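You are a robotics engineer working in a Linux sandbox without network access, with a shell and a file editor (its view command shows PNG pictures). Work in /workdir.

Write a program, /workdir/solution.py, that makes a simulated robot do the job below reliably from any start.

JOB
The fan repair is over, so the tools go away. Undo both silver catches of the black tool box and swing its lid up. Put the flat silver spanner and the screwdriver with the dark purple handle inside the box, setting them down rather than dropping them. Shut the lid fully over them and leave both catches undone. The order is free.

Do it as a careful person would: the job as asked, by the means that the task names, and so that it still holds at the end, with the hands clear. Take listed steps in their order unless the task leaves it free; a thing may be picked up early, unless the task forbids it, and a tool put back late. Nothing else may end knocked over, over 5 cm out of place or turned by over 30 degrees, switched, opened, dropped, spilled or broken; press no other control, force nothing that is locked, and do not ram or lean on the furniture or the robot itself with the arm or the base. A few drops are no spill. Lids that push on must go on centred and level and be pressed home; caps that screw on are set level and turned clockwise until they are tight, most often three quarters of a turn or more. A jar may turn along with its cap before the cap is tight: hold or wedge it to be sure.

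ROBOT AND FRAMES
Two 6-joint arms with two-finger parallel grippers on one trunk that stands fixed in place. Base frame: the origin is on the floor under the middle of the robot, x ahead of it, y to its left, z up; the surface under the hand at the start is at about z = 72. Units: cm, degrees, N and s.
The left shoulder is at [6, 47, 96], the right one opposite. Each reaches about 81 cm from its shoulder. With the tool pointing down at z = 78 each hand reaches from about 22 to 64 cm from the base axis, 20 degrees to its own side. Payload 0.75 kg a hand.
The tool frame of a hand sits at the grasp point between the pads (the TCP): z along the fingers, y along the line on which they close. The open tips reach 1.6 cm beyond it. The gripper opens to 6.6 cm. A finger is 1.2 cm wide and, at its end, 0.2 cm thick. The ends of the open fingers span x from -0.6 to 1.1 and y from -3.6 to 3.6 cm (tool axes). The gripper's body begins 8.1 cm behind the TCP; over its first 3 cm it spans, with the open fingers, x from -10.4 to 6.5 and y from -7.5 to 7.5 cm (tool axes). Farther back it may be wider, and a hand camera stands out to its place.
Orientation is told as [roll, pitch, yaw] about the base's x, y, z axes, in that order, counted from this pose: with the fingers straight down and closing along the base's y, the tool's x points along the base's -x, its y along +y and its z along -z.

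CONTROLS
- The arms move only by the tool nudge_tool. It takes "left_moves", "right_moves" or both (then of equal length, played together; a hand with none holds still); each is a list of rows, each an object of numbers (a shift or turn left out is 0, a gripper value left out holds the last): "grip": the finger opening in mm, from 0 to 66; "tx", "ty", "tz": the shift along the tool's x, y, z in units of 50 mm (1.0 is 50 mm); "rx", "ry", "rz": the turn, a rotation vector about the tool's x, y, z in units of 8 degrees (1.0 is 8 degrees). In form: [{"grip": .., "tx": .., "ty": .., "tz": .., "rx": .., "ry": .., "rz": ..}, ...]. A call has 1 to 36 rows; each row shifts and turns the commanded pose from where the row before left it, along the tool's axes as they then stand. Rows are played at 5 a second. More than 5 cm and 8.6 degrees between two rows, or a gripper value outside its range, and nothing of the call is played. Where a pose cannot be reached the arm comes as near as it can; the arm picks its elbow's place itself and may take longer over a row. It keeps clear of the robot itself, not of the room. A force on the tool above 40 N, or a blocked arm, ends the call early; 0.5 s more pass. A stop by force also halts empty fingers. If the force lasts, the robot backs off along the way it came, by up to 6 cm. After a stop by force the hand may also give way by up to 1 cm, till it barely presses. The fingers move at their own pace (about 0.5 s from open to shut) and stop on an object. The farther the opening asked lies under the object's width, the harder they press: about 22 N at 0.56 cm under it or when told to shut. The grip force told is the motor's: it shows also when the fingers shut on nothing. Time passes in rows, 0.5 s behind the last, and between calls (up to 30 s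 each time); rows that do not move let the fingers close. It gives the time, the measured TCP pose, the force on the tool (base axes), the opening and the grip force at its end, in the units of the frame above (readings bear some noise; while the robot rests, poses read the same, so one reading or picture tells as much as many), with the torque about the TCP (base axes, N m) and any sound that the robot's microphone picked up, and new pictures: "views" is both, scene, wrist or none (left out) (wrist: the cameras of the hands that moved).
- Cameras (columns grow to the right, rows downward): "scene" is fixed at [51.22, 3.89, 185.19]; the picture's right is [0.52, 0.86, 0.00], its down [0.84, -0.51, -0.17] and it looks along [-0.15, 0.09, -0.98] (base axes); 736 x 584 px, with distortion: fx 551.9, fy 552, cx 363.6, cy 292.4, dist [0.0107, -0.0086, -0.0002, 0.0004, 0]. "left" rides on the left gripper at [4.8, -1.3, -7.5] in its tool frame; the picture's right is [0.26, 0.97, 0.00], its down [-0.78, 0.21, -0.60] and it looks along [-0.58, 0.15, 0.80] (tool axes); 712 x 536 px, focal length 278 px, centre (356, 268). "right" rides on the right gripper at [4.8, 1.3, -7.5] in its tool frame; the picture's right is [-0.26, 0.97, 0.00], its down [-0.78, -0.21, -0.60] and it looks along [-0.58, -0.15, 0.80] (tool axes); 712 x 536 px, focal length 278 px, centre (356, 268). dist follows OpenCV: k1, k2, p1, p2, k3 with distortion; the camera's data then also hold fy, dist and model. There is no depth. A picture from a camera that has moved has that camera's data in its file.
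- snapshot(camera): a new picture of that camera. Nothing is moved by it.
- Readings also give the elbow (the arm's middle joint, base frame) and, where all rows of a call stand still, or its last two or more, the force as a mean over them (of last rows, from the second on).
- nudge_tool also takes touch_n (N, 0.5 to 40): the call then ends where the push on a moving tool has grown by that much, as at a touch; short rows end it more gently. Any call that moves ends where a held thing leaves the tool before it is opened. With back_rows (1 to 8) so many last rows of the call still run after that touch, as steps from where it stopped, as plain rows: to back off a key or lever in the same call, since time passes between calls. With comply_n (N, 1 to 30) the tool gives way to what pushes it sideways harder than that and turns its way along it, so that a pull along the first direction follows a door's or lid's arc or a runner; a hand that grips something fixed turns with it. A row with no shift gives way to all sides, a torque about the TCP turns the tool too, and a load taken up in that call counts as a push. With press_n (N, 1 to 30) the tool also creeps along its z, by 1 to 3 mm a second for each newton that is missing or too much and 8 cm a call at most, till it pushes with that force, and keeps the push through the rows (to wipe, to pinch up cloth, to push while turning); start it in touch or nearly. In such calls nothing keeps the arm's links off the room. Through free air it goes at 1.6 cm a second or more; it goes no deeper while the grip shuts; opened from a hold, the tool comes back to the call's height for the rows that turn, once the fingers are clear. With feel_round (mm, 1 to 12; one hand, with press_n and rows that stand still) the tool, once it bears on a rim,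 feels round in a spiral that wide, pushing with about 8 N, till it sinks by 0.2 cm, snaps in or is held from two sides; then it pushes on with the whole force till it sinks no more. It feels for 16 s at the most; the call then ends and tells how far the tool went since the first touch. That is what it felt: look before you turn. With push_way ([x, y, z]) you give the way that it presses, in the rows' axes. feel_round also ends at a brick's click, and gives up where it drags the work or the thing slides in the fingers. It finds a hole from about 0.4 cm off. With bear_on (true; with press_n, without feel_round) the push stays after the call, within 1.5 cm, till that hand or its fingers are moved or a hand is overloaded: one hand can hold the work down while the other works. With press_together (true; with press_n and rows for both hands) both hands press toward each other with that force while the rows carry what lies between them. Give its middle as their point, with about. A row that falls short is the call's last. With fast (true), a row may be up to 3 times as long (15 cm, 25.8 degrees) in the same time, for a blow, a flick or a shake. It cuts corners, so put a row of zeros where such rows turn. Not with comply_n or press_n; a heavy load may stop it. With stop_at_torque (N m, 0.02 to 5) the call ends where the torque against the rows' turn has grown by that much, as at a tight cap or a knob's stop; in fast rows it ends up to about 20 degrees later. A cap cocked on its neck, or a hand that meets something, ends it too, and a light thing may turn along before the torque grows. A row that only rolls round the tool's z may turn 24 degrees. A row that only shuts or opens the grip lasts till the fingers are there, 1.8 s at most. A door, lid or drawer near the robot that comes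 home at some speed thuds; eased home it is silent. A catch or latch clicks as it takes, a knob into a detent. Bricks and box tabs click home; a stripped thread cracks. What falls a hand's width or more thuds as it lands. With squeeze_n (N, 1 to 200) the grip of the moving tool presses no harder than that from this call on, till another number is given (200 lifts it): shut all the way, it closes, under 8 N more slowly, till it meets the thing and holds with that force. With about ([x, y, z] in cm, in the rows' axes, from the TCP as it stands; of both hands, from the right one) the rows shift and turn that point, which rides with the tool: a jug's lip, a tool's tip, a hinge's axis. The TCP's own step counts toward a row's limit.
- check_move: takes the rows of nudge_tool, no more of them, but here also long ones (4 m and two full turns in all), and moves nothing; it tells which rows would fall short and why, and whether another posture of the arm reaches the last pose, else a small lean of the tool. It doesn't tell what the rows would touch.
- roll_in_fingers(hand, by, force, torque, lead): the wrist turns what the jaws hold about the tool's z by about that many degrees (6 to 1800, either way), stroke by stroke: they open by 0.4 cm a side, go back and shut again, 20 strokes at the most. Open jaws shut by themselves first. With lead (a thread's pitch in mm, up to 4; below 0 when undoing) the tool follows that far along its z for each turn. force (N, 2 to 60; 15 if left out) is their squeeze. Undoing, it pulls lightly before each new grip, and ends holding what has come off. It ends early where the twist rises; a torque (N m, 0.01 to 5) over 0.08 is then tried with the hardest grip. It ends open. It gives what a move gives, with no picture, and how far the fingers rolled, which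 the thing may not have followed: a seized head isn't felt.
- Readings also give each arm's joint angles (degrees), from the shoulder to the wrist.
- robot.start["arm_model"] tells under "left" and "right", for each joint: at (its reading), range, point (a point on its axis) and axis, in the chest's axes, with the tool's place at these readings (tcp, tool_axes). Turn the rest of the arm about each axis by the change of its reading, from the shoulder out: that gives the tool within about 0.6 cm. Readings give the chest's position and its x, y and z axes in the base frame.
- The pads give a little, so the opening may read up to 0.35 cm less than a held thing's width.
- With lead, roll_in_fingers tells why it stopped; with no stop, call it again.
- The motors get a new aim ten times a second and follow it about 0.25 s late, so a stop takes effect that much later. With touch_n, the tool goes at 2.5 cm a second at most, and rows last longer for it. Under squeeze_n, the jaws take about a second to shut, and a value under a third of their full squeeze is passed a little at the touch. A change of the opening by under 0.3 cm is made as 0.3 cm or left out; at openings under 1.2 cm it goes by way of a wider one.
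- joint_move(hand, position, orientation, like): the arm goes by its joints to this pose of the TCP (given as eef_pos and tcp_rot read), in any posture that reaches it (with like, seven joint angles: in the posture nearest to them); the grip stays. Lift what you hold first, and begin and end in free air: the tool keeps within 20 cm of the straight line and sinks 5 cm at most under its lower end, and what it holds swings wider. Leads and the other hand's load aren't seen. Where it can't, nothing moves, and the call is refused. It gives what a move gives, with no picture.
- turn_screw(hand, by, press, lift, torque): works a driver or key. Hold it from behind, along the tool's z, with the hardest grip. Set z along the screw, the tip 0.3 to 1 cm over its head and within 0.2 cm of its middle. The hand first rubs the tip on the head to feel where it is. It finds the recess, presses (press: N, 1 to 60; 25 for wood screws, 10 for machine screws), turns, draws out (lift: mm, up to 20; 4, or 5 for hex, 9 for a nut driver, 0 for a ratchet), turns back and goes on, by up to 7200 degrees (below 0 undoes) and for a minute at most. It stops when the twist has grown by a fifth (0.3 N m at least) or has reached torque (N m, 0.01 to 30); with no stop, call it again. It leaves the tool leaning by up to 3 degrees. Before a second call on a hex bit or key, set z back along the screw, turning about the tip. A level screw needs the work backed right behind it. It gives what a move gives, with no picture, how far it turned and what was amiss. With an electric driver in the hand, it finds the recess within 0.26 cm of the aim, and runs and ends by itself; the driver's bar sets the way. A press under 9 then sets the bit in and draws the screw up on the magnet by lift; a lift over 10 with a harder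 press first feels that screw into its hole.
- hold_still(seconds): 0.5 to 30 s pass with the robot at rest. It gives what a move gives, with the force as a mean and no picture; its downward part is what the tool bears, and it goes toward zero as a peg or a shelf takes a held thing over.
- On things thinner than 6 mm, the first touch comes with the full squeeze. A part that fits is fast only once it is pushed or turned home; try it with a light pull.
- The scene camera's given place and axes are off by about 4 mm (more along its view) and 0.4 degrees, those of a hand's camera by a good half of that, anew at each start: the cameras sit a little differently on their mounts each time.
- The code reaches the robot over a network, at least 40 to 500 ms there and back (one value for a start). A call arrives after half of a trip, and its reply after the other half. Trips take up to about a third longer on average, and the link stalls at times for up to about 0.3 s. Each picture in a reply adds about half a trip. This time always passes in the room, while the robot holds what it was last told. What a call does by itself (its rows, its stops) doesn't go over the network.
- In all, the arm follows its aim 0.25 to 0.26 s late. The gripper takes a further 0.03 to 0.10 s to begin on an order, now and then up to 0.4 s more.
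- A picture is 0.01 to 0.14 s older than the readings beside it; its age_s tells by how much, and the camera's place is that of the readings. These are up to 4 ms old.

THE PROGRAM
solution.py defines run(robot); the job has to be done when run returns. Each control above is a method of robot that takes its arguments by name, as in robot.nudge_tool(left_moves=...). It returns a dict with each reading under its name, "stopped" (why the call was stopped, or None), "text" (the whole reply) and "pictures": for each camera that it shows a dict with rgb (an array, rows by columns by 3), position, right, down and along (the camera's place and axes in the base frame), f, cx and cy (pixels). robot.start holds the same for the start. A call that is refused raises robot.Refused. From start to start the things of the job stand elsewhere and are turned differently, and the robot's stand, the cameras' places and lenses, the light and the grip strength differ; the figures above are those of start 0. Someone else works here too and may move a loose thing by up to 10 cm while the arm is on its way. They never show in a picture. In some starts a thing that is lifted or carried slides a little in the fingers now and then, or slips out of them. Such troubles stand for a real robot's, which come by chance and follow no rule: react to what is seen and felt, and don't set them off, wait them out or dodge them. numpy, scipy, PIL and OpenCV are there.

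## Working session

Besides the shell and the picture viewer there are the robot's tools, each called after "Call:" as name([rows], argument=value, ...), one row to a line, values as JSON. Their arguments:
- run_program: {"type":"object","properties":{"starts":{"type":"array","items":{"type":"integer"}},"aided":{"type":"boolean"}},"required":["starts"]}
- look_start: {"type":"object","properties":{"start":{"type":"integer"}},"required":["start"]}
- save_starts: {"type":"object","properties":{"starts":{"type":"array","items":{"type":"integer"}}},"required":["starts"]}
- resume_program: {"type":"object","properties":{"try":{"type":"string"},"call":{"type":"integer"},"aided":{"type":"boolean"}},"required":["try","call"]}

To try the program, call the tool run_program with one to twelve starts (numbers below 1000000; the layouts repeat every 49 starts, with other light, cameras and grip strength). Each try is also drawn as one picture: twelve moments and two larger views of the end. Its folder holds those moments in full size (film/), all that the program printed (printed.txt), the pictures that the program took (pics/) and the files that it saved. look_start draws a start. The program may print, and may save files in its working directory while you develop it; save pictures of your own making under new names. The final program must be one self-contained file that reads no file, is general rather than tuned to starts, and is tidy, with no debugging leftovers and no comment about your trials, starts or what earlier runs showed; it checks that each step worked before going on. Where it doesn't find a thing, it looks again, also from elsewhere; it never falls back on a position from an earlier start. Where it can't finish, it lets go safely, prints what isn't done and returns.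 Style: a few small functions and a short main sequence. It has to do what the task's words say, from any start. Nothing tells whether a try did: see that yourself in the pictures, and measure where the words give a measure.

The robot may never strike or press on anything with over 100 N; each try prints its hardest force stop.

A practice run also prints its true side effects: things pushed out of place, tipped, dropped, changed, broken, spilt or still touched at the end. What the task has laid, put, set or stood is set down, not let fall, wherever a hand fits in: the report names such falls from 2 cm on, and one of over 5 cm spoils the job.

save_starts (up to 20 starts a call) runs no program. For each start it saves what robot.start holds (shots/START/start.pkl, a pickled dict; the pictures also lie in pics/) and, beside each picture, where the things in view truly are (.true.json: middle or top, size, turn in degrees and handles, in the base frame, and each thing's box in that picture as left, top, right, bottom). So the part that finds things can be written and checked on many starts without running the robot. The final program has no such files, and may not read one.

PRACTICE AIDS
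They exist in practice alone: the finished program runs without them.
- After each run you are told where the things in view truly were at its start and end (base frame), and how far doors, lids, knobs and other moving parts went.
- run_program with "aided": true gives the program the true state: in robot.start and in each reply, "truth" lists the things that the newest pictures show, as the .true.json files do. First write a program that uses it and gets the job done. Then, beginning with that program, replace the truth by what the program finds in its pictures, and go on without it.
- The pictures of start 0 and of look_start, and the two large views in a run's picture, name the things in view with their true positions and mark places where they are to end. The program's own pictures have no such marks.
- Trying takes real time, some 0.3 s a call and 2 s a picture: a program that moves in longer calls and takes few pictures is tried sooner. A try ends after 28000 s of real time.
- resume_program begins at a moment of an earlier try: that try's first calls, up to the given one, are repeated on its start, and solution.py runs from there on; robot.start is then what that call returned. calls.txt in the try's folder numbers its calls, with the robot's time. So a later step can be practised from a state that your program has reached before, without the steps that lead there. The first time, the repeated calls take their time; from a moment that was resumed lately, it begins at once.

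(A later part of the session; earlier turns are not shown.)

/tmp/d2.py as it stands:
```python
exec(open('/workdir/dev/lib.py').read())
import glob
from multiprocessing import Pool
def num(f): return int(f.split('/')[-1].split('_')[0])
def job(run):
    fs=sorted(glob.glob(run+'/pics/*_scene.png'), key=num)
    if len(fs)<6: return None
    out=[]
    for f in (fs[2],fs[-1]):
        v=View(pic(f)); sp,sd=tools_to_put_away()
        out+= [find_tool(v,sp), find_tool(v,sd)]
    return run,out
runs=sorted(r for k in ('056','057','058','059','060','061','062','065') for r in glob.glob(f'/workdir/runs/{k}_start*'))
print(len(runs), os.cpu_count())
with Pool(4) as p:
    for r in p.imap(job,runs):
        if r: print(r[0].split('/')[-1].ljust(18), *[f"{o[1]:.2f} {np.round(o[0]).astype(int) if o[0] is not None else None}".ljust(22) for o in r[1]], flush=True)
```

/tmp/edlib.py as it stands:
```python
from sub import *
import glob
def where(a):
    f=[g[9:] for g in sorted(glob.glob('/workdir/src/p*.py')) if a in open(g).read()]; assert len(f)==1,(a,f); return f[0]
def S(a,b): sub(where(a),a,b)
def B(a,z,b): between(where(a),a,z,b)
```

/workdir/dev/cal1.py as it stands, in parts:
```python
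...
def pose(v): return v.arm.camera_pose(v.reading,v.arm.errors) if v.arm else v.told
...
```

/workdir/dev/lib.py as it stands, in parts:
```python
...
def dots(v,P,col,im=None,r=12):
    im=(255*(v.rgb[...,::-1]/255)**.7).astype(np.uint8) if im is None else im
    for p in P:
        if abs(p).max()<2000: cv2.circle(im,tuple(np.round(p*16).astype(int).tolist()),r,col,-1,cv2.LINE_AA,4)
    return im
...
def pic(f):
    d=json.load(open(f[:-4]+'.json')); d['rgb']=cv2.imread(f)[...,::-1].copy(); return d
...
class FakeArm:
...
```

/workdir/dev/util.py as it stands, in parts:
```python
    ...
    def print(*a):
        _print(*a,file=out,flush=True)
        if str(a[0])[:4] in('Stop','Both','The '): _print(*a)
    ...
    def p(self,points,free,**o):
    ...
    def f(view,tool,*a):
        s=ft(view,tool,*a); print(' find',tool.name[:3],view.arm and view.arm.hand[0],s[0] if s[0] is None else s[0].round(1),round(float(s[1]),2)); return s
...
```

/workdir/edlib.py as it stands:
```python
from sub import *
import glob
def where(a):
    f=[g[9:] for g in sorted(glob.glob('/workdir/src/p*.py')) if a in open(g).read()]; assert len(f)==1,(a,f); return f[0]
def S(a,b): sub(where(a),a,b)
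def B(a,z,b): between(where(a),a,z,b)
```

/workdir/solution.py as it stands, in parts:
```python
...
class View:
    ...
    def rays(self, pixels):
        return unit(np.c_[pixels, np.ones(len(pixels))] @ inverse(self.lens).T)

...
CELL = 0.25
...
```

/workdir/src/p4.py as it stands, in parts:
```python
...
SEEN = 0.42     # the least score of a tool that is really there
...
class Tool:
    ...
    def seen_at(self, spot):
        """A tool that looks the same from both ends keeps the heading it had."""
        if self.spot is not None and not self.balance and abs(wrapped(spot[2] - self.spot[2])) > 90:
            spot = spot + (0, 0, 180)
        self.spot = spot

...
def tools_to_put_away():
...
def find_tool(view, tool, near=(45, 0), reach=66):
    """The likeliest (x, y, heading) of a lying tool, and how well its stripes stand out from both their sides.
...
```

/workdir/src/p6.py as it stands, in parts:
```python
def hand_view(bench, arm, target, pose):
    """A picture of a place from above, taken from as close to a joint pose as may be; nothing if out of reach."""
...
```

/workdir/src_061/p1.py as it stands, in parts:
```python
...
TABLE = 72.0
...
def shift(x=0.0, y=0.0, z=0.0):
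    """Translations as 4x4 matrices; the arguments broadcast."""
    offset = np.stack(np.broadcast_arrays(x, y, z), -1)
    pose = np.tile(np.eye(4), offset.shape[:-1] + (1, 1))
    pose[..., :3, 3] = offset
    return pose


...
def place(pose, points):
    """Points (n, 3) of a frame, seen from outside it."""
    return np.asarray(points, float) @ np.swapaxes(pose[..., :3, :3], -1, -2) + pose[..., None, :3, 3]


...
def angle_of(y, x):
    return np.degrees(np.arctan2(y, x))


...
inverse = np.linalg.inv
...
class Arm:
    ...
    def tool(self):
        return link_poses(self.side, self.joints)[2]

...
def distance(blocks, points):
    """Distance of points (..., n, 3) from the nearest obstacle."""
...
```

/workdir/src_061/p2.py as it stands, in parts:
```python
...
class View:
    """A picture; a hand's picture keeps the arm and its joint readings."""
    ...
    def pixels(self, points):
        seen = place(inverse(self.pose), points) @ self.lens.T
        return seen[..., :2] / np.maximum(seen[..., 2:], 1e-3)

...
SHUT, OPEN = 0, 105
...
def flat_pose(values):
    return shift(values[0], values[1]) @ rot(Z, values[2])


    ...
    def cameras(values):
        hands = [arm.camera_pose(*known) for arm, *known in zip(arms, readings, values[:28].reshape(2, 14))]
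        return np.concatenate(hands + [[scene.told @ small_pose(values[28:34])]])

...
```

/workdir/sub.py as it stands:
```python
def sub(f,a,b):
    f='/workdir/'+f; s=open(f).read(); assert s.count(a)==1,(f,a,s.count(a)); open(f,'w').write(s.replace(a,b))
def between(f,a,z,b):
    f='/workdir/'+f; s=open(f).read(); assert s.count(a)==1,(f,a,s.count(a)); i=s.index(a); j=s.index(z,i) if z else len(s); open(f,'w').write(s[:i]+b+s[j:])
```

```bash
cd /workdir; cat > /tmp/d3.py <<'E'
exec(open('/workdir/dev/lib.py').read())
P='/workdir/runs/065_start20405/pics/'
ims=[]
for n,near in (('049_right',(56,0)),('053_left',(56,0)),('056_right',(28,-30)),('060_left',(28,-30)),('064_right',(28,-16)),('067_left',(28,-16)),('090_left',(28,-16))):
    v=View(pic(P+n+'.png')); v.arm=FakeArm()
    sp,sd=tools_to_put_away()
    s,sc=find_tool(v,sp,near,22); print(n,np.round(s,1),round(sc,2))
    pts=v.pixels(place(flat_pose(s)@shift(z=72.4),[(x,0,0) for x in range(-7,8)]))
    cv2.imwrite(f'/workdir/v/{n}.png',dots(v,pts,(0,0,255),r=40))
E
python /tmp/d3.py; python mont.py v/m.png 3 0.6 v/056_right.png v/060_left.png v/064_right.png v/067_left.png v/090_left.png; cat src/p5.py
```

```text
049_right [ 58.8   6.4 261. ] 0.13
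053_left [ 37.7  14.5 264. ] 0.34
056_right [ 28.8 -51.4 168. ] 0.22
060_left [ 49.7 -41.9 204. ] 0.2
064_right [ 35.6  -1.4 252. ] 0.06
067_left [ 45.8 -36.5   0. ] 0.86
090_left [ 45.8 -36.5   0. ] 0.85
# ---------------------------------------------------------------- the job

class Bench:
    """The robot and what it knows of the box."""

    def __init__(self, robot):
        self.robot, self.arms = robot, [Arm(robot, "left"), Arm(robot, "right")]
        self.scene_pose, self.shut_top, self.undone_looks, self.table_rests = None, None, None, None
        self.box, self.home, self.lid, self.undone = None, None, SHUT, []
        self.tools = tools_to_put_away()

    def blocks(self, clutter=3.5, with_lid=True, box=None):
        blocks = ROBOT + WALLS + table_top(clutter)
        if self.box is None:
            return blocks + table_top(22)
        frame = flat_pose(self.box if box is None else box)
        return blocks + box_blocks(frame, self.lid if with_lid else None, self.undone)

    def plan(self, paths, gap, box=None, lid=True):
        """The best of these paths (tool poses, costs) at the box; the fingertips are free to touch."""
        return best_path(self.arms, *paths, hand_shape(gap, 2), self.blocks(with_lid=lid, box=box))

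    def park(self, but=None):
        for arm in self.arms:
            if arm is not but and abs(arm.joints - PARKED).max() > 10:
                travel(arm, PARKED, self.blocks())

    def move(self, arm, goal, grip=None, **options):
        """Take one arm to a joint pose, with the other one out of its way."""
        self.park(but=arm)
        travel(arm, goal, self.blocks(), grip, **options)

    def scene(self):
        view = View(self.robot.snapshot(camera="scene")["pictures"]["scene"])
        view.pose = view.told if self.scene_pose is None else self.scene_pose
        return view

    def look(self):
        """With the arms out of the way, find the box anew and see whether its lid is open. Gives the picture."""
        self.park()
        for _ in range(3):
            view = self.scene()
            box, share = find_box(view, SHUT, self.box, 12, 36)
            lid = SHUT if np.nanmean(abs(lid_top(view, box) - self.shut_top)) < 0.2 else OPEN
            if lid == OPEN:
                box, share = find_box(view, OPEN, self.box, 12, 36)
            if share > 0.45:
                self.box, self.lid = box, lid
                return view
        raise Unfinished("the tool box is lost from sight")

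    def box_stayed(self, within):
        return corner_shift(find_box(self.scene(), self.lid, self.box, 12, 30)[0], self.box) < within

    def approach(self, planner, grip):
        """Bring an arm to the start of the planner's path; plan anew if the box has been moved meanwhile."""
        trusted = False
        for _ in range(4):
            _, arm, path = planner()
            if arm is None:
                raise Unfinished("the tool box is out of reach")
            self.move(arm, path[0], grip)
            if trusted or self.box_stayed(1.2):
                arm.settle(path[0], 0.3)
                return arm, path
            before = self.box
            self.look()
            trusted, self.home = corner_shift(before, self.box) < 0.5, self.home + self.box - before
        raise Unfinished("the tool box does not stay in its place")


def corner_shift(first, second):
    corners = [(10, 20, 0), (-10, -20, 0), (10, -20, 0)]
    return np.linalg.norm(place(flat_pose(first), corners) - place(flat_pose(second), corners), axis=1).max()


def survey(bench):
    """Find the box, tell its front from its back, and calibrate arms and cameras on it."""
    for _ in range(3):
        bench.park()
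        bench.box, share = find_box(bench.scene(), SHUT, (50, -5, 180), 30, 90)
        if share < 0.3:
            continue
        views = []
        for arm in bench.arms:
            for q in lookouts(arm, bench.box, bench.blocks(20)):
                travel(arm, q, bench.blocks(12), 6.6, views="wrist")
                views.append(View(arm.reply["pictures"][arm.hand], arm))
            travel(arm, PARKED, bench.blocks(12))
        if not bench.box_stayed(1.8):
            continue
        scene = bench.scene()
        box, miss = calibrate(bench.arms, views, scene, bench.box)
        if miss < 1.5:
            box = max(box, box - (0, 0, 180), key=lambda box: catch_shine(views + [scene], box))
            bench.box, bench.home, bench.scene_pose, bench.shut_top = box, box, scene.pose, lid_top(scene, box)
            return
    raise Unfinished("the tool box was not found")


def slide_plan(bench, goal):
    return bench.plan(fork_paths(bench.box, goal), 6.6)


def slide_box(bench, goal):
    arm, path = bench.approach(lambda: slide_plan(bench, goal), 6.6)
    arm.follow(path[1:], pace=0.8, free=False)
    bench.look()


def catch_plan(bench, side, box):
    return bench.plan(catch_paths(flat_pose(box), side), 0, box)


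def has_room(bench, box):
    """Whether the box would be clear of the robot and of the tools on the table at this place."""
    things = [tool.balls_in(np.eye(4)) for tool in bench.tools if not tool.stowed]
    things += [(18, y, TABLE) for y in range(-60, 60)]
    return distance([block(flat_pose(box), (-10, -19.5, 0), (10, 19.5, 90))], np.vstack(things)).min() > 1.5


def reachable_place(bench, works):
    """A free place for the box near its own at which a step works."""
    moves = np.transpose(grid(np.arange(0, -13, -2), np.arange(-8, 9, 2), np.arange(-30, 31, 5)))
    for move in sorted(moves, key=lambda step: abs(step) @ (4, 6, 1)):
        goal = bench.home + move + (-0.7, 0, 4 * np.sign(move[2]))
        if has_room(bench, goal) and works(bench.home + move):
            return goal
    raise Unfinished("there is no place for the box that is well within reach")


def bring_in_reach(bench, works):
    """Slide the box until a step works. The jaws have play, so what the box falls short by is added to the aim."""
    extra = np.zeros(3)
    for _ in range(6):
        if works(bench.box):
            return
        goal = reachable_place(bench, works)
        slide_box(bench, goal + extra)
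        extra += 0.7 * np.clip(goal - bench.box, (-1.5, -1.5, -8), (1.5, 1.5, 8))
    raise Unfinished("the tool box could not be slid within reach")


def undo_catch(bench, side):
    for _ in range(5):
        bring_in_reach(bench, lambda box: catch_plan(bench, side, box)[1])
        arm, path = bench.approach(lambda: catch_plan(bench, side, bench.box), 0)
        arm.follow(path[:2], pace=1)
        arm.settle(path[1])
        arm.heard = ""
        if not arm.follow(path[2:], pace=0.6, free=False):
            arm.follow(path[-3:], pace=1, free=False)
        bench.undone += [side] * ("click" in arm.heard)
        bench.look()
        if side in bench.undone:
            return
    raise Unfinished("a catch did not come undone")


def return_box(bench):
    """Slide the box back if the work has shifted it; the jaws may only reach it twisted the other way."""
    for _ in range(3):
        off = bench.box - bench.home
        goals = [bench.home] * bool(np.linalg.norm(off / (2.5, 2.5, 10)) > 1)
        goals += [bench.home + (0, 0, off[2] + np.sign(off[2]))] * bool(np.hypot(*off[:2]) > 3 and abs(off[2]) < 15)
        goals = [goal for goal in goals if slide_plan(bench, goal)[1]]
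        if goals:
            slide_box(bench, goals[0])


def lid_pace(angles):
    """The lid goes slowly where it is nearly shut."""
    return np.interp(angles, (6, 16), (0.25, 0.9))


def handle_plan(bench, goal, box):
    """A stretched arm is avoided here: it gives no way to the hinge, and its friction reads as a large force."""
    tools, cost = handle_paths(flat_pose(box), lid_swing(HANDLE_ANGLES[goal]))
    elbows = np.array([joints_for(arm.side, tools[:, 1:-1])[..., 2].min(1) for arm in bench.arms])
    return bench.plan((tools, cost + np.fmax(6.5 - elbows / 10, 0) ** 2), 5.5, box, lid=False)


def rim_plan(bench, goal, box):
    return bench.plan(rim_paths(flat_pose(box), goal), 6.6, box, lid=False)


def lid_in_reach(bench, box):
    return handle_plan(bench, OPEN, box)[1] or rim_plan(bench, OPEN, box)[1]


def swing_by_handle(bench, goal):
    arm, path = bench.approach(lambda: handle_plan(bench, goal, bench.box), 5.5)
    arm.follow(path[1:2], pace=1)
    arm.settle(path[1], 0.2)
    arm.follow(path[1:2], 0, free=False)
    swung = 1.4 < arm.gap < 3.2 and arm.follow(path[1:-1], pace=lid_pace(HANDLE_ANGLES[goal]), free=False)
    arm.jams += [arm.tool] * (not swung)
    arm.follow([arm.joints], 5.5, free=False)
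    arm.follow([min(path[0], path[-1], key=arm.short_of)], pace=1)


def swing_by_rim(bench, goal):
    angles, *_, gaps = RIM_KEYS[goal]
    arm, path = bench.approach(lambda: rim_plan(bench, goal, bench.box), gaps[0])
    if not arm.follow(path[1:], gaps[1:], lid_pace(angles[1:]), free=False):
        arm.jams.append(arm.tool)


def swing_lid(bench, goal):
    """Open or shut the lid: by the carry handle if an arm can follow it all the way, else by the rim."""
    bench.look()
    for _ in range(5):
        if bench.lid != goal:
            if goal == OPEN:
                bring_in_reach(bench, lambda box: lid_in_reach(bench, box))
            swing = swing_by_handle if handle_plan(bench, goal, bench.box)[1] else swing_by_rim
            swing(bench, goal)
            bench.lid = goal
            bench.look()
    if bench.lid != goal:
        raise Unfinished("the lid did not follow")
```

View /workdir/v/m.png

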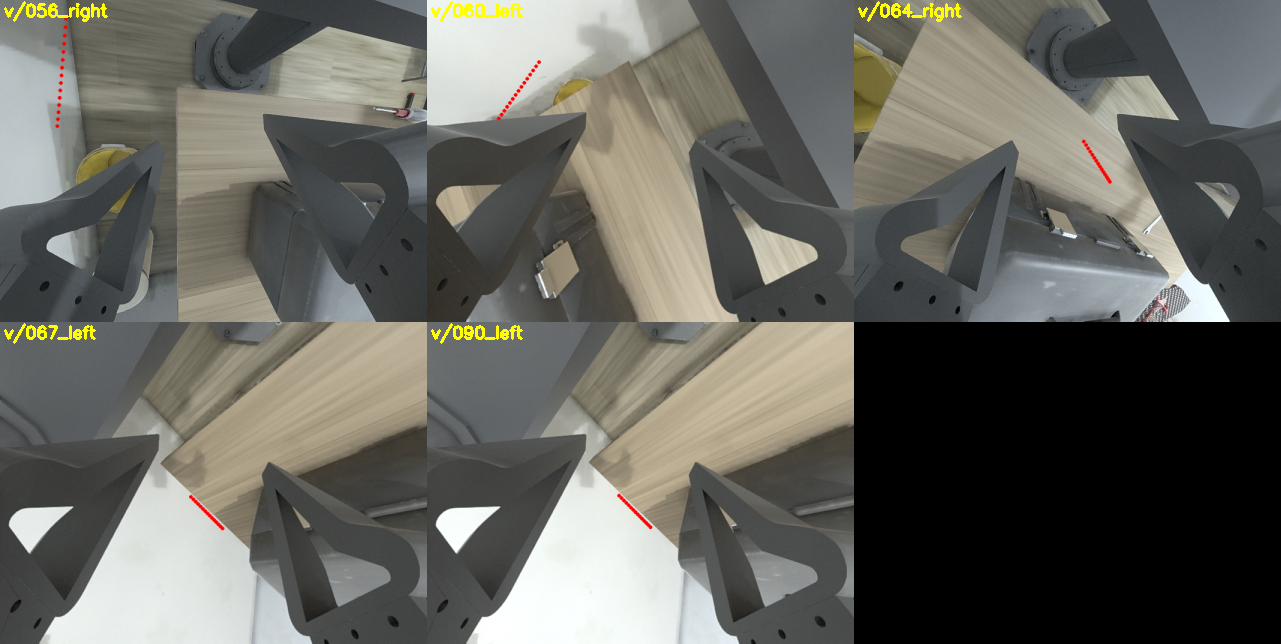

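```bash
cd /workdir; cat > /tmp/ed.py <<'E'
from edlib import *
S('def find_tool(view, tool, near=(45, 0), reach=66):','def find_tool(view, tool, near=(45, 0), reach=69):')
S('''Any other search keeps off the picture's border, where every bright patch looks like a stripe."""''',
  '''Any other search keeps off the borders of picture and map, where every bright patch looks like a stripe."""''')
S('''    inward = CELL * distance_transform_edt(np.isfinite(logs[0]))
''','''    inward = CELL * distance_transform_edt(np.isfinite(logs[0]) & (away < reach))
''')
E
cp -r src src_065; cp solution.py old/solution_065.py; PYTHONPATH=/workdir python /tmp/ed.py; cat > /tmp/d4.py <<'E'
exec(open('/workdir/dev/lib.py').read())
from multiprocessing import Pool
P='/workdir/runs/065_start20405/pics/'
def num(f): return int(f.split('/')[-1].split('_')[0])
fs=[f for f in sorted(glob.glob(P+'*.png'),key=num) if 'scene' not in f]
def job(f):
    v=View(pic(f)); v.arm=FakeArm()
    along=v.pose[:3,2]; 
    # centre of view on the table, a little above the picture's middle
    ray=v.pose[:3,:3]@v.rays(np.array([[356,150.]]))[0]
    c=v.pose[:3,3]+ray*(72-v.pose[2,3])/ray[2]
    if ray[2]>-0.3: return None
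    sp,sd=tools_to_put_away()
    s,sc=find_tool(v,sp,tuple(c[:2]),22)
    return f.split('/')[-1],c[:2],s,sc
with Pool(2) as p:
    for r in p.imap(job,fs):
        if r and r[2] is not None and (r[3]>0.36 or np.hypot(*(r[2][:2]-(39,36)))<4): print(r[0],np.round(r[1]),np.round(r[2],1),round(r[3],2),flush=True)
print(len(fs))
E
time OMP_NUM_THREADS=1 timeout 200 python /tmp/d4.py
```

```text
000_left.png [37. 21.] [ 34.6  35.5 168. ] 0.46
153_right.png [57. -1.] [ 50.6   3.5 288. ] 0.38
174_right.png [57. -0.] [ 50.4   4.  108. ] 0.38
202_right.png [57. -0.] [ 50.5   3.8 108. ] 0.37
230_right.png [57. -1.] [ 50.5   3.3 285. ] 0.39
256_right.png [57. -1.] [ 50.6   3.2 288. ] 0.38
283_right.png [57. -0.] [ 50.6   3.3 285. ] 0.38
312_right.png [57. -1.] [ 50.5   3.9 108. ] 0.37
339_right.png [57. -1.] [ 50.6   3.4 288. ] 0.39
368_right.png [56. -1.] [ 50.3   3.8 105. ] 0.37
395_right.png [57. -1.] [ 50.6   3.5 288. ] 0.37
423_right.png [57. -1.] [ 50.7   3.4 288. ] 0.37
448_right.png [57. -1.] [ 50.6   3.2 288. ] 0.38
476_right.png [56. -1.] [ 50.5   3.3 285. ] 0.37
502_right.png [56. -1.] [ 50.6   3.1 288. ] 0.38
558_right.png [58. -7.] [ 60.1  11.7 240. ] 0.39
563_right.png [57. -1.] [ 50.6   3.3 285. ] 0.37
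582_right.png [56. -1.] [ 50.6   3.2 288. ] 0.38
608_right.png [56. -1.] [ 50.6   3.4 288. ] 0.38
634_right.png [57. -1.] [ 50.5   3.4 285. ] 0.39
660_right.png [56. -1.] [ 50.6   3.3 288. ] 0.37
686_right.png [56. -1.] [ 50.5   3.3 285. ] 0.38
713_right.png [57. -1.] [ 50.4   3.5 285. ] 0.38
738_right.png [56. -1.] [ 50.6   3.4 288. ] 0.38
764_right.png [57. -1.] [ 50.5   3.3 285. ] 0.39
790_right.png [57. -0.] [ 50.4   3.4 285. ] 0.36
817_right.png [57. -1.] [ 50.6   3.4 288. ] 0.38
845_right.png [57. -0.] [ 50.5   3.3 288. ] 0.39
872_right.png [57. -0.] [ 50.5   3.7 108. ] 0.38
900_right.png [57. -0.] [ 50.5   3.4 285. ] 0.38
979_right.png [58.  2.] [ 54.7   1.2 267. ] 0.44
279
real	0m17.241s
user	0m33.295s
sys	0m0.412s
```

```bash
cd /workdir; cat > /tmp/ed.py <<'E'
from edlib import *
S('self.stowed, self.misses = False, 0','self.lifted, self.stowed, self.misses = False, False, 0')
B('def shows(view, tool','    tool.seen_at(spot)','''def within_box(bench, spot):
    return (abs((inverse(flat_pose(bench.box)) @ flat_pose(spot))[:2, 3]) < (10, 19.5)).all()


def lies_inside(bench, tool):
    return bench.lid == OPEN and within_box(bench, tool.spot)


def shows(bench, view, tool, *where, screens=()):
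    """Note the tool's spot if the picture shows it.

    A bright strip along the edge of a screen doesn't count, nor one in the box if the tool was never lifted."""
    spot, score = find_tool(view, tool, *where) if view else (None, 0)
    if score < SEEN or within_box(bench, spot) and not tool.lifted:
        return False
    if distance(screens, np.linspace(view.pose[:3, 3], (*spot[:2], TABLE + 1), 40)[:-5]).min() < 1:
        return False
''')
S('return shows(hand_view(bench','return shows(bench, hand_view(bench')
S('''    """Find a tool in the scene picture, or else with the hands' cameras.
''','''    """Find a tool in the scene picture, or else with the hands' cameras, which begin at its likeliest places.
''')
S('''    if shows(view, tool):
        return view
    places = [bench.box, *itertools.product((28, 42, 56), range(-30, 56, 14))]
    for near in places if tool.spot is None else [tool.spot] + places:
''','''    if shows(bench, view, tool):
        return view
    guesses = [spot for spot in (tool.spot, find_tool(view, tool)[0], bench.box) if spot is not None]
    for near in [*guesses, *itertools.product((28, 42, 56), range(-30, 56, 14))]:
''')
S('''def lies_inside(bench, tool):
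    return bench.lid == OPEN and (abs((inverse(flat_pose(bench.box)) @ tool.rest)[:2, 3]) < (10, 19.5)).all()


''','')
S('''    tool.spot, tool.level = np.r_[left[:2, 3], angle_of(left[1, 0], left[0, 0])], TABLE
''','''    tool.spot, tool.level, tool.lifted = np.r_[left[:2, 3], angle_of(left[1, 0], left[0, 0])], TABLE, True
''')
S('''    if not seen and not shows(view, tool, tool.spot, 22):
        shows(view, tool)
''','''    if not seen and not shows(bench, view, tool, tool.spot, 22):
        shows(bench, view, tool)
''')
E
cat edlib.py; PYTHONPATH=/workdir python /tmp/ed.py; diff -u <(cat src_065/p*.py) <(cat src/p*.py); grep -n "shows(" src/*.py; cat mk.sh; awk 'length>120' src/*.py
```

```text
from sub import *
import glob
def where(a):
    f=[g[9:] for g in sorted(glob.glob('/workdir/src/p*.py')) if a in open(g).read()]; assert len(f)==1,(a,f); return f[0]
def S(a,b): sub(where(a),a,b)
def B(a,z,b): between(where(a),a,z,b)
--- /dev/fd/63	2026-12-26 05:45:27.796406080 +0000
+++ /dev/fd/62	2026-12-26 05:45:27.800406080 +0000
@@ -693,7 +693,7 @@
         self.opening, self.rolls, self.grasp = width + 1.8, rolls, balance
         self.shape = np.array([(x, 0, 0, radius) for x, radius in balls])
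         self.spot, self.level = None, TABLE     # where it was last seen, as x, y, heading, and the height under it
-        self.stowed, self.misses = False, 0
+        self.lifted, self.stowed, self.misses = False, False, 0
 
     def held_by(self, arm):
         return arm.holding and abs(arm.gap - self.width) < 0.75
@@ -740,17 +740,17 @@
     return np.array([view.sample(view.logs[..., channel], pixels) for channel in range(3)])
 
 
-def find_tool(view, tool, near=(45, 0), reach=66):
+def find_tool(view, tool, near=(45, 0), reach=69):
     """The likeliest (x, y, heading) of a lying tool, and how well its stripes stand out from both their sides.
 
     A search round the tool's last spot keeps close to it, and a fainter match is enough at that very spot.
-    Any other search keeps off the picture's border, where every bright patch looks like a stripe."""
+    Any other search keeps off the borders of picture and map, where every bright patch looks like a stripe."""
     logs = top_view(view, shift(*near[:2], tool.level + tool.height), reach)
     maps = {colour: colour(*logs) for colour, *_ in tool.stripes}
     maps = {colour: np.fmax(values, np.nanmedian(values)) for colour, values in maps.items()}
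     middle, best = reach / CELL, (0.0, None)
     away = CELL * np.hypot(*np.indices(logs[0].shape) - middle)
-    inward = CELL * distance_transform_edt(np.isfinite(logs[0]))
+    inward = CELL * distance_transform_edt(np.isfinite(logs[0]) & (away < reach))
     maps["favour"] = np.float32(np.where(away < 3, 1.6, away < 6) if near is tool.spot else inward > 3)
     for heading in range(0, 360, 3):
         turn = cv2.getRotationMatrix2D((middle, middle), heading, 1)
@@ -1116,10 +1116,22 @@
     return View(arm.reply["pictures"][arm.hand], arm)
 
 
-def shows(view, tool, *where, screens=()):
-    """Note the tool's spot if the picture shows it; a bright strip along the edge of a screen doesn't count."""
+def within_box(bench, spot):
+    return (abs((inverse(flat_pose(bench.box)) @ flat_pose(spot))[:2, 3]) < (10, 19.5)).all()
+
+
+def lies_inside(bench, tool):
+    return bench.lid == OPEN and within_box(bench, tool.spot)
+
+
+def shows(bench, view, tool, *where, screens=()):
+    """Note the tool's spot if the picture shows it.
+
+    A bright strip along the edge of a screen doesn't count, nor one in the box if the tool was never lifted."""
     spot, score = find_tool(view, tool, *where) if view else (None, 0)
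-    if score < SEEN or distance(screens, np.linspace(view.pose[:3, 3], (*spot[:2], TABLE + 1), 40)[:-5]).min() < 1:
+    if score < SEEN or within_box(bench, spot) and not tool.lifted:
+        return False
+    if distance(screens, np.linspace(view.pose[:3, 3], (*spot[:2], TABLE + 1), 40)[:-5]).min() < 1:
         return False
     tool.seen_at(spot)
     return True
@@ -1127,18 +1139,18 @@
 
 def peer(bench, arm, tool, near, pose):
     screens = [] if near is tool.spot else box_blocks(flat_pose(bench.box), bench.lid, bench.undone)
-    return shows(hand_view(bench, arm, near, pose), tool, near, 22, screens=screens)
+    return shows(bench, hand_view(bench, arm, near, pose), tool, near, 22, screens=screens)
 
 
 def locate(bench, tool):
-    """Find a tool in the scene picture, or else with the hands' cameras.
+    """Find a tool in the scene picture, or else with the hands' cameras, which begin at its likeliest places.
 
     Gives the scene picture, or nothing if the open lid may be hiding the tool."""
     view = bench.look()
-    if shows(view, tool):
+    if shows(bench, view, tool):
         return view
-    places = [bench.box, *itertools.product((28, 42, 56), range(-30, 56, 14))]
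-    for near in places if tool.spot is None else [tool.spot] + places:
+    guesses = [spot for spot in (tool.spot, find_tool(view, tool)[0], bench.box) if spot is not None]
+    for near in [*guesses, *itertools.product((28, 42, 56), range(-30, 56, 14))]:
         if any(peer(bench, arm, tool, near, arm.joints) for arm in bench.arms[::1 if near[1] > 0 else -1]):
             return bench.look()
     if bench.lid == SHUT:
@@ -1152,10 +1164,6 @@
     bench.table_rests = table_rests(bench, view)
 
 
-def lies_inside(bench, tool):
-    return bench.lid == OPEN and (abs((inverse(flat_pose(bench.box)) @ tool.rest)[:2, 3]) < (10, 19.5)).all()
-
-
 def lid_corners(bench, lid):
     return place(flat_pose(bench.box) @ lid_swing(lid), np.transpose(grid([-10.5, 10.5], [-20, 20], [84.4, 89])))
 
@@ -1315,10 +1323,10 @@
     if not taken:
         return None
     left = arm.parted_at @ inverse(hand_paths(tool, np.eye(4), hold, roll)[-1])
-    tool.spot, tool.level = np.r_[left[:2, 3], angle_of(left[1, 0], left[0, 0])], TABLE
+    tool.spot, tool.level, tool.lifted = np.r_[left[:2, 3], angle_of(left[1, 0], left[0, 0])], TABLE, True
     seen, view = peer(bench, arm, tool, tool.spot, arm.joints), bench.look()
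-    if not seen and not shows(view, tool, tool.spot, 22):
-        shows(view, tool)
+    if not seen and not shows(bench, view, tool, tool.spot, 22):
+        shows(bench, view, tool)
     tool.stowed = laid and lies_inside(bench, tool)
     return view if seen else None
 
src/p6.py:18:def shows(bench, view, tool, *where, screens=()):
src/p6.py:33:    return shows(bench, hand_view(bench, arm, near, pose), tool, near, 22, screens=screens)
src/p6.py:41:    if shows(bench, view, tool):
src/p6.py:219:    if not seen and not shows(bench, view, tool, tool.spot, 22):
src/p6.py:220:        shows(bench, view, tool)
#!/bin/bash
cd /workdir; cat src/p*.py dev/util.py dev/$1.py > solution.py; python -m py_compile solution.py
```

```bash
cd /workdir; cat src/p*.py > solution.py; python -m py_compile solution.py && sed -i "s/('056','057','058','059','060','061','062','065')/('061','062','065')/; s/Pool(4)/Pool(2)/" /tmp/d2.py && OMP_NUM_THREADS=1 timeout 280 python /tmp/d2.py
```

```text
36 2
061_start195974    1.00 [ 49  22 324]     0.67 [ 32 -16 255]     0.27 [40  1 36]        0.05 [ 60  44 243]    
061_start205638    1.06 [ 28  29 132]     0.57 [ 30  11 270]     0.30 [48 17  0]        0.03 [ 32   6 228]    
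061_start287888    0.65 [ 38  35 156]     0.51 [ 33  13 246]     0.25 [ 50  12 180]     0.04 [ 39   1 231]    
061_start316494    0.95 [31 32 33]        0.67 [26  4 72]        0.33 [18 45 90]        0.10 [ 69  49 297]    
061_start367       0.95 [ 36  30 102]     0.65 [ 21  -8 267]     0.20 [ 58   6 159]     0.37 [ 67  58 153]    
061_start373       0.70 [ 47  42 102]     0.72 [36  6 72]        0.26 [56 20  0]        0.06 [ 68  47 195]    
061_start463553    0.95 [ 38  35 336]     0.48 [ 32  13 246]     0.30 [ 57  23 150]     0.30 [70 61 99]       
061_start482260    0.81 [ 29  31 147]     0.33 [ 31   4 273]     0.27 [46 17  0]        0.09 [ 69  45 303]    
061_start632414    0.82 [ 64  19 276]     0.70 [ 32  -5 213]     0.17 [ 59 -30 126]     0.05 [ 18 -47 318]    
061_start691743    1.39 [ 32  27 354]     0.75 [ 30  -8 243]     0.25 [ 57  23 117]     0.02 [ 38 -30 210]    
061_start693182    0.76 [ 38  33 162]     0.55 [ 28  17 318]     0.23 [50 22  0]        0.08 [ 69  61 267]    
061_start83089     0.84 [ 29  30 132]     0.44 [ 30  11 270]     0.35 [ 33  12 204]     0.04 [ 62  46 210]    
062_start157647    1.07 [33 38 90]        0.62 [ 33   0 264]     0.25 [ 48  15 357]     0.03 [ 18 -49  60]    
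062_start185748    0.84 [ 42  26 357]     0.76 [ 27  -3 252]     0.36 [ 36  11 192]     0.06 [ 68  52 249]    
062_start208339    1.36 [ 36  32 330]     0.65 [28  5 93]        0.45 [42  2 15]        0.09 [ 70  41 138]    
062_start30958     1.15 [38 41 90]        0.56 [ 37  13 102]     0.43 [45 14 21]        0.06 [68 47 75]       
062_start349897    0.84 [ 29  37 267]     0.77 [ 33  -2 285]     0.27 [51 15  3]        0.06 [ 70  47 249]    
062_start382755    0.97 [28 37 51]        0.60 [27 12 84]        0.25 [ 56  17 261]     0.07 [ 69  57 270]    
062_start483735    0.94 [ 33  32 207]     0.50 [ 28  11 198]     0.18 [47 -1  3]        0.39 [ 66  60 264]    
062_start510621    0.90 [ 36  34 150]     0.76 [ 36  -3 267]     0.32 [56  8  0]        0.04 [ 46 -20 123]    
062_start539035    0.83 [ 33  27 225]     0.72 [ 36  -8 270]     0.20 [52  1  0]        0.08 [ 67  36 201]    
062_start67691     0.93 [ 42  27 228]     0.84 [ 28  -4 120]     0.36 [ 19 -43  93]     0.13 [ 62  41 198]    
062_start877028    0.89 [42 25 33]        0.80 [ 27 -14  66]     0.21 [ 60 -34  39]     0.28 [ 69  59 117]    
062_start911492    0.69 [ 40  36 159]     0.51 [ 35   9 141]     0.24 [26 47 87]        0.05 [67 45 78]       
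065_start157647    1.08 [ 33  37 270]     0.62 [ 33   0 264]     0.25 [ 49  15 357]     0.03 [ 18 -48  48]    
065_start181847    0.83 [ 37  36 150]     0.54 [ 31  17 102]     0.26 [50 19  6]        0.06 [67 45 75]       
065_start18765     0.97 [ 43  20 294]     0.74 [31 -5 81]        0.25 [ 36  -2 189]     0.04 [ 18 -55  42]    
065_start192606    0.92 [33 26 90]        0.60 [34  4 75]        0.27 [ 43  14 204]     0.09 [ 67  46 186]    
065_start20405     0.40 [ 39  36 171]     0.50 [ 30  17 267]     0.40 [ 39  36 171]     0.05 [67 44 78]       
065_start270198    0.68 [ 26  26 264]     0.56 [ 27   4 108]     0.23 [ 53  12 348]     0.04 [ 60 -15 321]    
065_start428555    0.58 [ 34  45 336]     0.47 [ 33  26 114]     0.23 [ 47  12 174]     0.03 [18 20 51]       
065_start534034    1.07 [35 56 66]        0.60 [26 28 66]        0.19 [ 58  41 273]     0.09 [ 62  62 192]    
065_start631801    1.07 [45 22 60]        0.71 [ 24 -10 270]     0.30 [45  2  6]        0.07 [61 35 75]       
065_start74676     1.03 [ 35  32 234]     0.75 [ 27  -8 270]     0.23 [44  7  0]        0.04 [52 10 21]       
065_start76782     1.21 [ 42  22 204]     0.70 [ 33   5 261]     0.29 [21 43 87]        0.08 [ 70  42 207]    
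065_start892223    0.84 [33 44  9]        0.49 [27 25 72]        0.39 [ 40  12 183]     0.09 [ 68  57 249]    
```

Call:
run_program(starts=[20405])

```text
start 20405: the program ran to its end; ended at 558 s after 175 calls; force stops 0; side effects: none; picture: runs/066_start20405/film.png
truly, at the start (base frame, cm): left tool box catch middle [44.6, 11.2, 84.3], turned to 0.0 degrees (shut 0.0, open 100.0); right tool box catch middle [44.6, -11.2, 84.3], turned to 0.0 degrees (shut 0.0, open 100.0); tool box lid middle [55.8, 0.0, 88.7], turned to -0.0 degrees (shut 0.0, open 105.0); spanner middle [38.6, 36.3, 72.4], turned -8.0 degrees; tool box middle [55.9, 0.0, 78.1], turned -90.0 degrees; cross-head screwdriver middle [29.3, 17.4, 73.5], turned -92.0 degrees
truly, at the end (base frame, cm): left tool box catch middle [43.2, 10.5, 81.4], turned to 100.0 degrees (shut 0.0, open 100.0); right tool box catch middle [43.4, -11.9, 81.4], turned to 100.0 degrees (shut 0.0, open 100.0); tool box lid middle [55.8, -0.6, 88.7], turned to -0.0 degrees (shut 0.0, open 105.0); spanner middle [57.9, -9.1, 72.8], turned -88.0 degrees; tool box middle [55.8, -0.6, 78.1], turned -89.0 degrees; cross-head screwdriver middle [60.4, -6.1, 73.6], turned 76.0 degrees
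truly, parts that move: left tool box catch turns from 0 (shut) to 100 (open) degrees: 0 at the start, 0 to 100 on the way, 100 at the end; right tool box catch turns from 0 (shut) to 100 (open) degrees: 0 at the start, 0 to 100 on the way, 100 at the end; tool box lid turns from 0 (shut) to 105 (open) degrees: -0 at the start, -0 to 105 on the way, -0 at the end; right table drawer slides from 0 (shut) to 300 (open) mm: 0 at the start, 0 to 0 on the way, 0 at the end; rim ring clip turns from 0 (shut) to 80 (open) degrees: 80 at the start, 80 to 80 on the way, 80 at the end
Both tools are in the box, the lid is shut and the catches are undone.
```

```bash
cd /workdir; ls -l --time-style=full-iso runs/066_start20405 runs/066_start20405/pics | awk '{print $7,$9}' | sort | sed -n '1,6p;$p'; ls runs/066_start20405/pics/*.png | wc -l; for r in runs/06[1-6]_*; do echo $(stat -c %y $r/film.png | cut -c12-19) $(stat -c %y $r/solution.py | cut -c12-19) $r $(wc -l < $r/calls.txt); done | sort | tail -52; uptime; ps aux --sort=-%cpu | head -5
```

```text
 
 
 
 
 
00:00:00.000000000 000_left.json
06:09:10.760458088 film
68
00:00:00 02:08:34 runs/061_start691743 155
00:00:00 02:08:36 runs/061_start205638 134
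00:00:00 02:08:36 runs/061_start367 193
00:00:00 02:08:36 runs/061_start632414 221
00:00:00 02:09:29 runs/061_start693182 139
00:00:00 02:09:33 runs/061_start195974 133
00:00:00 02:09:33 runs/061_start463553 161
00:00:00 02:09:33 runs/061_start482260 148
00:00:00 02:10:21 runs/061_start316494 134
00:00:00 02:10:23 runs/061_start373 126
00:00:00 02:10:25 runs/061_start287888 152
00:00:00 02:10:25 runs/061_start83089 145
00:00:00 02:34:12 runs/062_start157647 137
00:00:00 02:34:12 runs/062_start208339 155
00:00:00 02:34:13 runs/062_start382755 190
00:00:00 02:34:14 runs/062_start877028 228
00:00:00 02:34:56 runs/062_start483735 155
00:00:00 02:35:00 runs/062_start185748 131
00:00:00 02:35:01 runs/062_start349897 108
00:00:00 02:35:01 runs/062_start539035 166
00:00:00 02:35:52 runs/062_start67691 138
00:00:00 02:35:56 runs/062_start30958 122
00:00:00 02:35:57 runs/062_start510621 167
00:00:00 02:35:58 runs/062_start911492 135
00:00:00 03:04:38 runs/063_start349897 310
00:00:00 03:04:39 runs/063_start30958 136
00:00:00 03:04:39 runs/063_start373 191
00:00:00 03:04:39 runs/063_start67691 167
00:00:00 03:05:23 runs/063_start157647 286
00:00:00 03:05:25 runs/063_start382755 319
00:00:00 03:05:27 runs/063_start185748 269
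00:00:00 03:05:29 runs/063_start510621 217
00:00:00 03:39:13 runs/064_start373 202
00:00:00 03:39:14 runs/064_start30958 188
00:00:00 03:39:14 runs/064_start911492 183
00:00:00 03:39:15 runs/064_start510621 170
00:00:00 04:11:50 runs/065_start20405 954
00:00:00 04:11:50 runs/065_start534034 120
00:00:00 04:11:51 runs/065_start181847 135
00:00:00 04:11:51 runs/065_start270198 180
00:00:00 04:12:40 runs/065_start18765 143
00:00:00 04:12:40 runs/065_start428555 117
00:00:00 04:12:42 runs/065_start192606 113
00:00:00 04:12:42 runs/065_start892223 155
00:00:00 04:13:31 runs/065_start631801 156
00:00:00 04:13:31 runs/065_start74676 129
00:00:00 04:13:32 runs/065_start76782 143
00:00:00 04:13:33 runs/065_start157647 137
00:00:00 05:48:24 runs/066_start20405 175
 06:09:28 up 21:38,  0 users,  load average: 0.03, 0.07, 0.31
USER       PID %CPU %MEM    VSZ   RSS TTY      STAT START   TIME COMMAND
root         1  0.3  0.3  67320 14584 ?        S<Ll Dec25   5:07 /process_api --firecracker-init --addr 0.0.0.0:2024 --max-ws-buffer-size 32768 --block-local-connections --log-vsock-port 5002 --control-vsock-port 5001 --listen-vsock-port 2024 --tcp-readiness-only --auth-required
root      2868  0.3  0.0      0     0 ?        I    Dec25   4:19 [kdamond.0]
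root        43  0.0  0.0      0     0 ?        SN   Dec25   0:21 [khugepaged]
```

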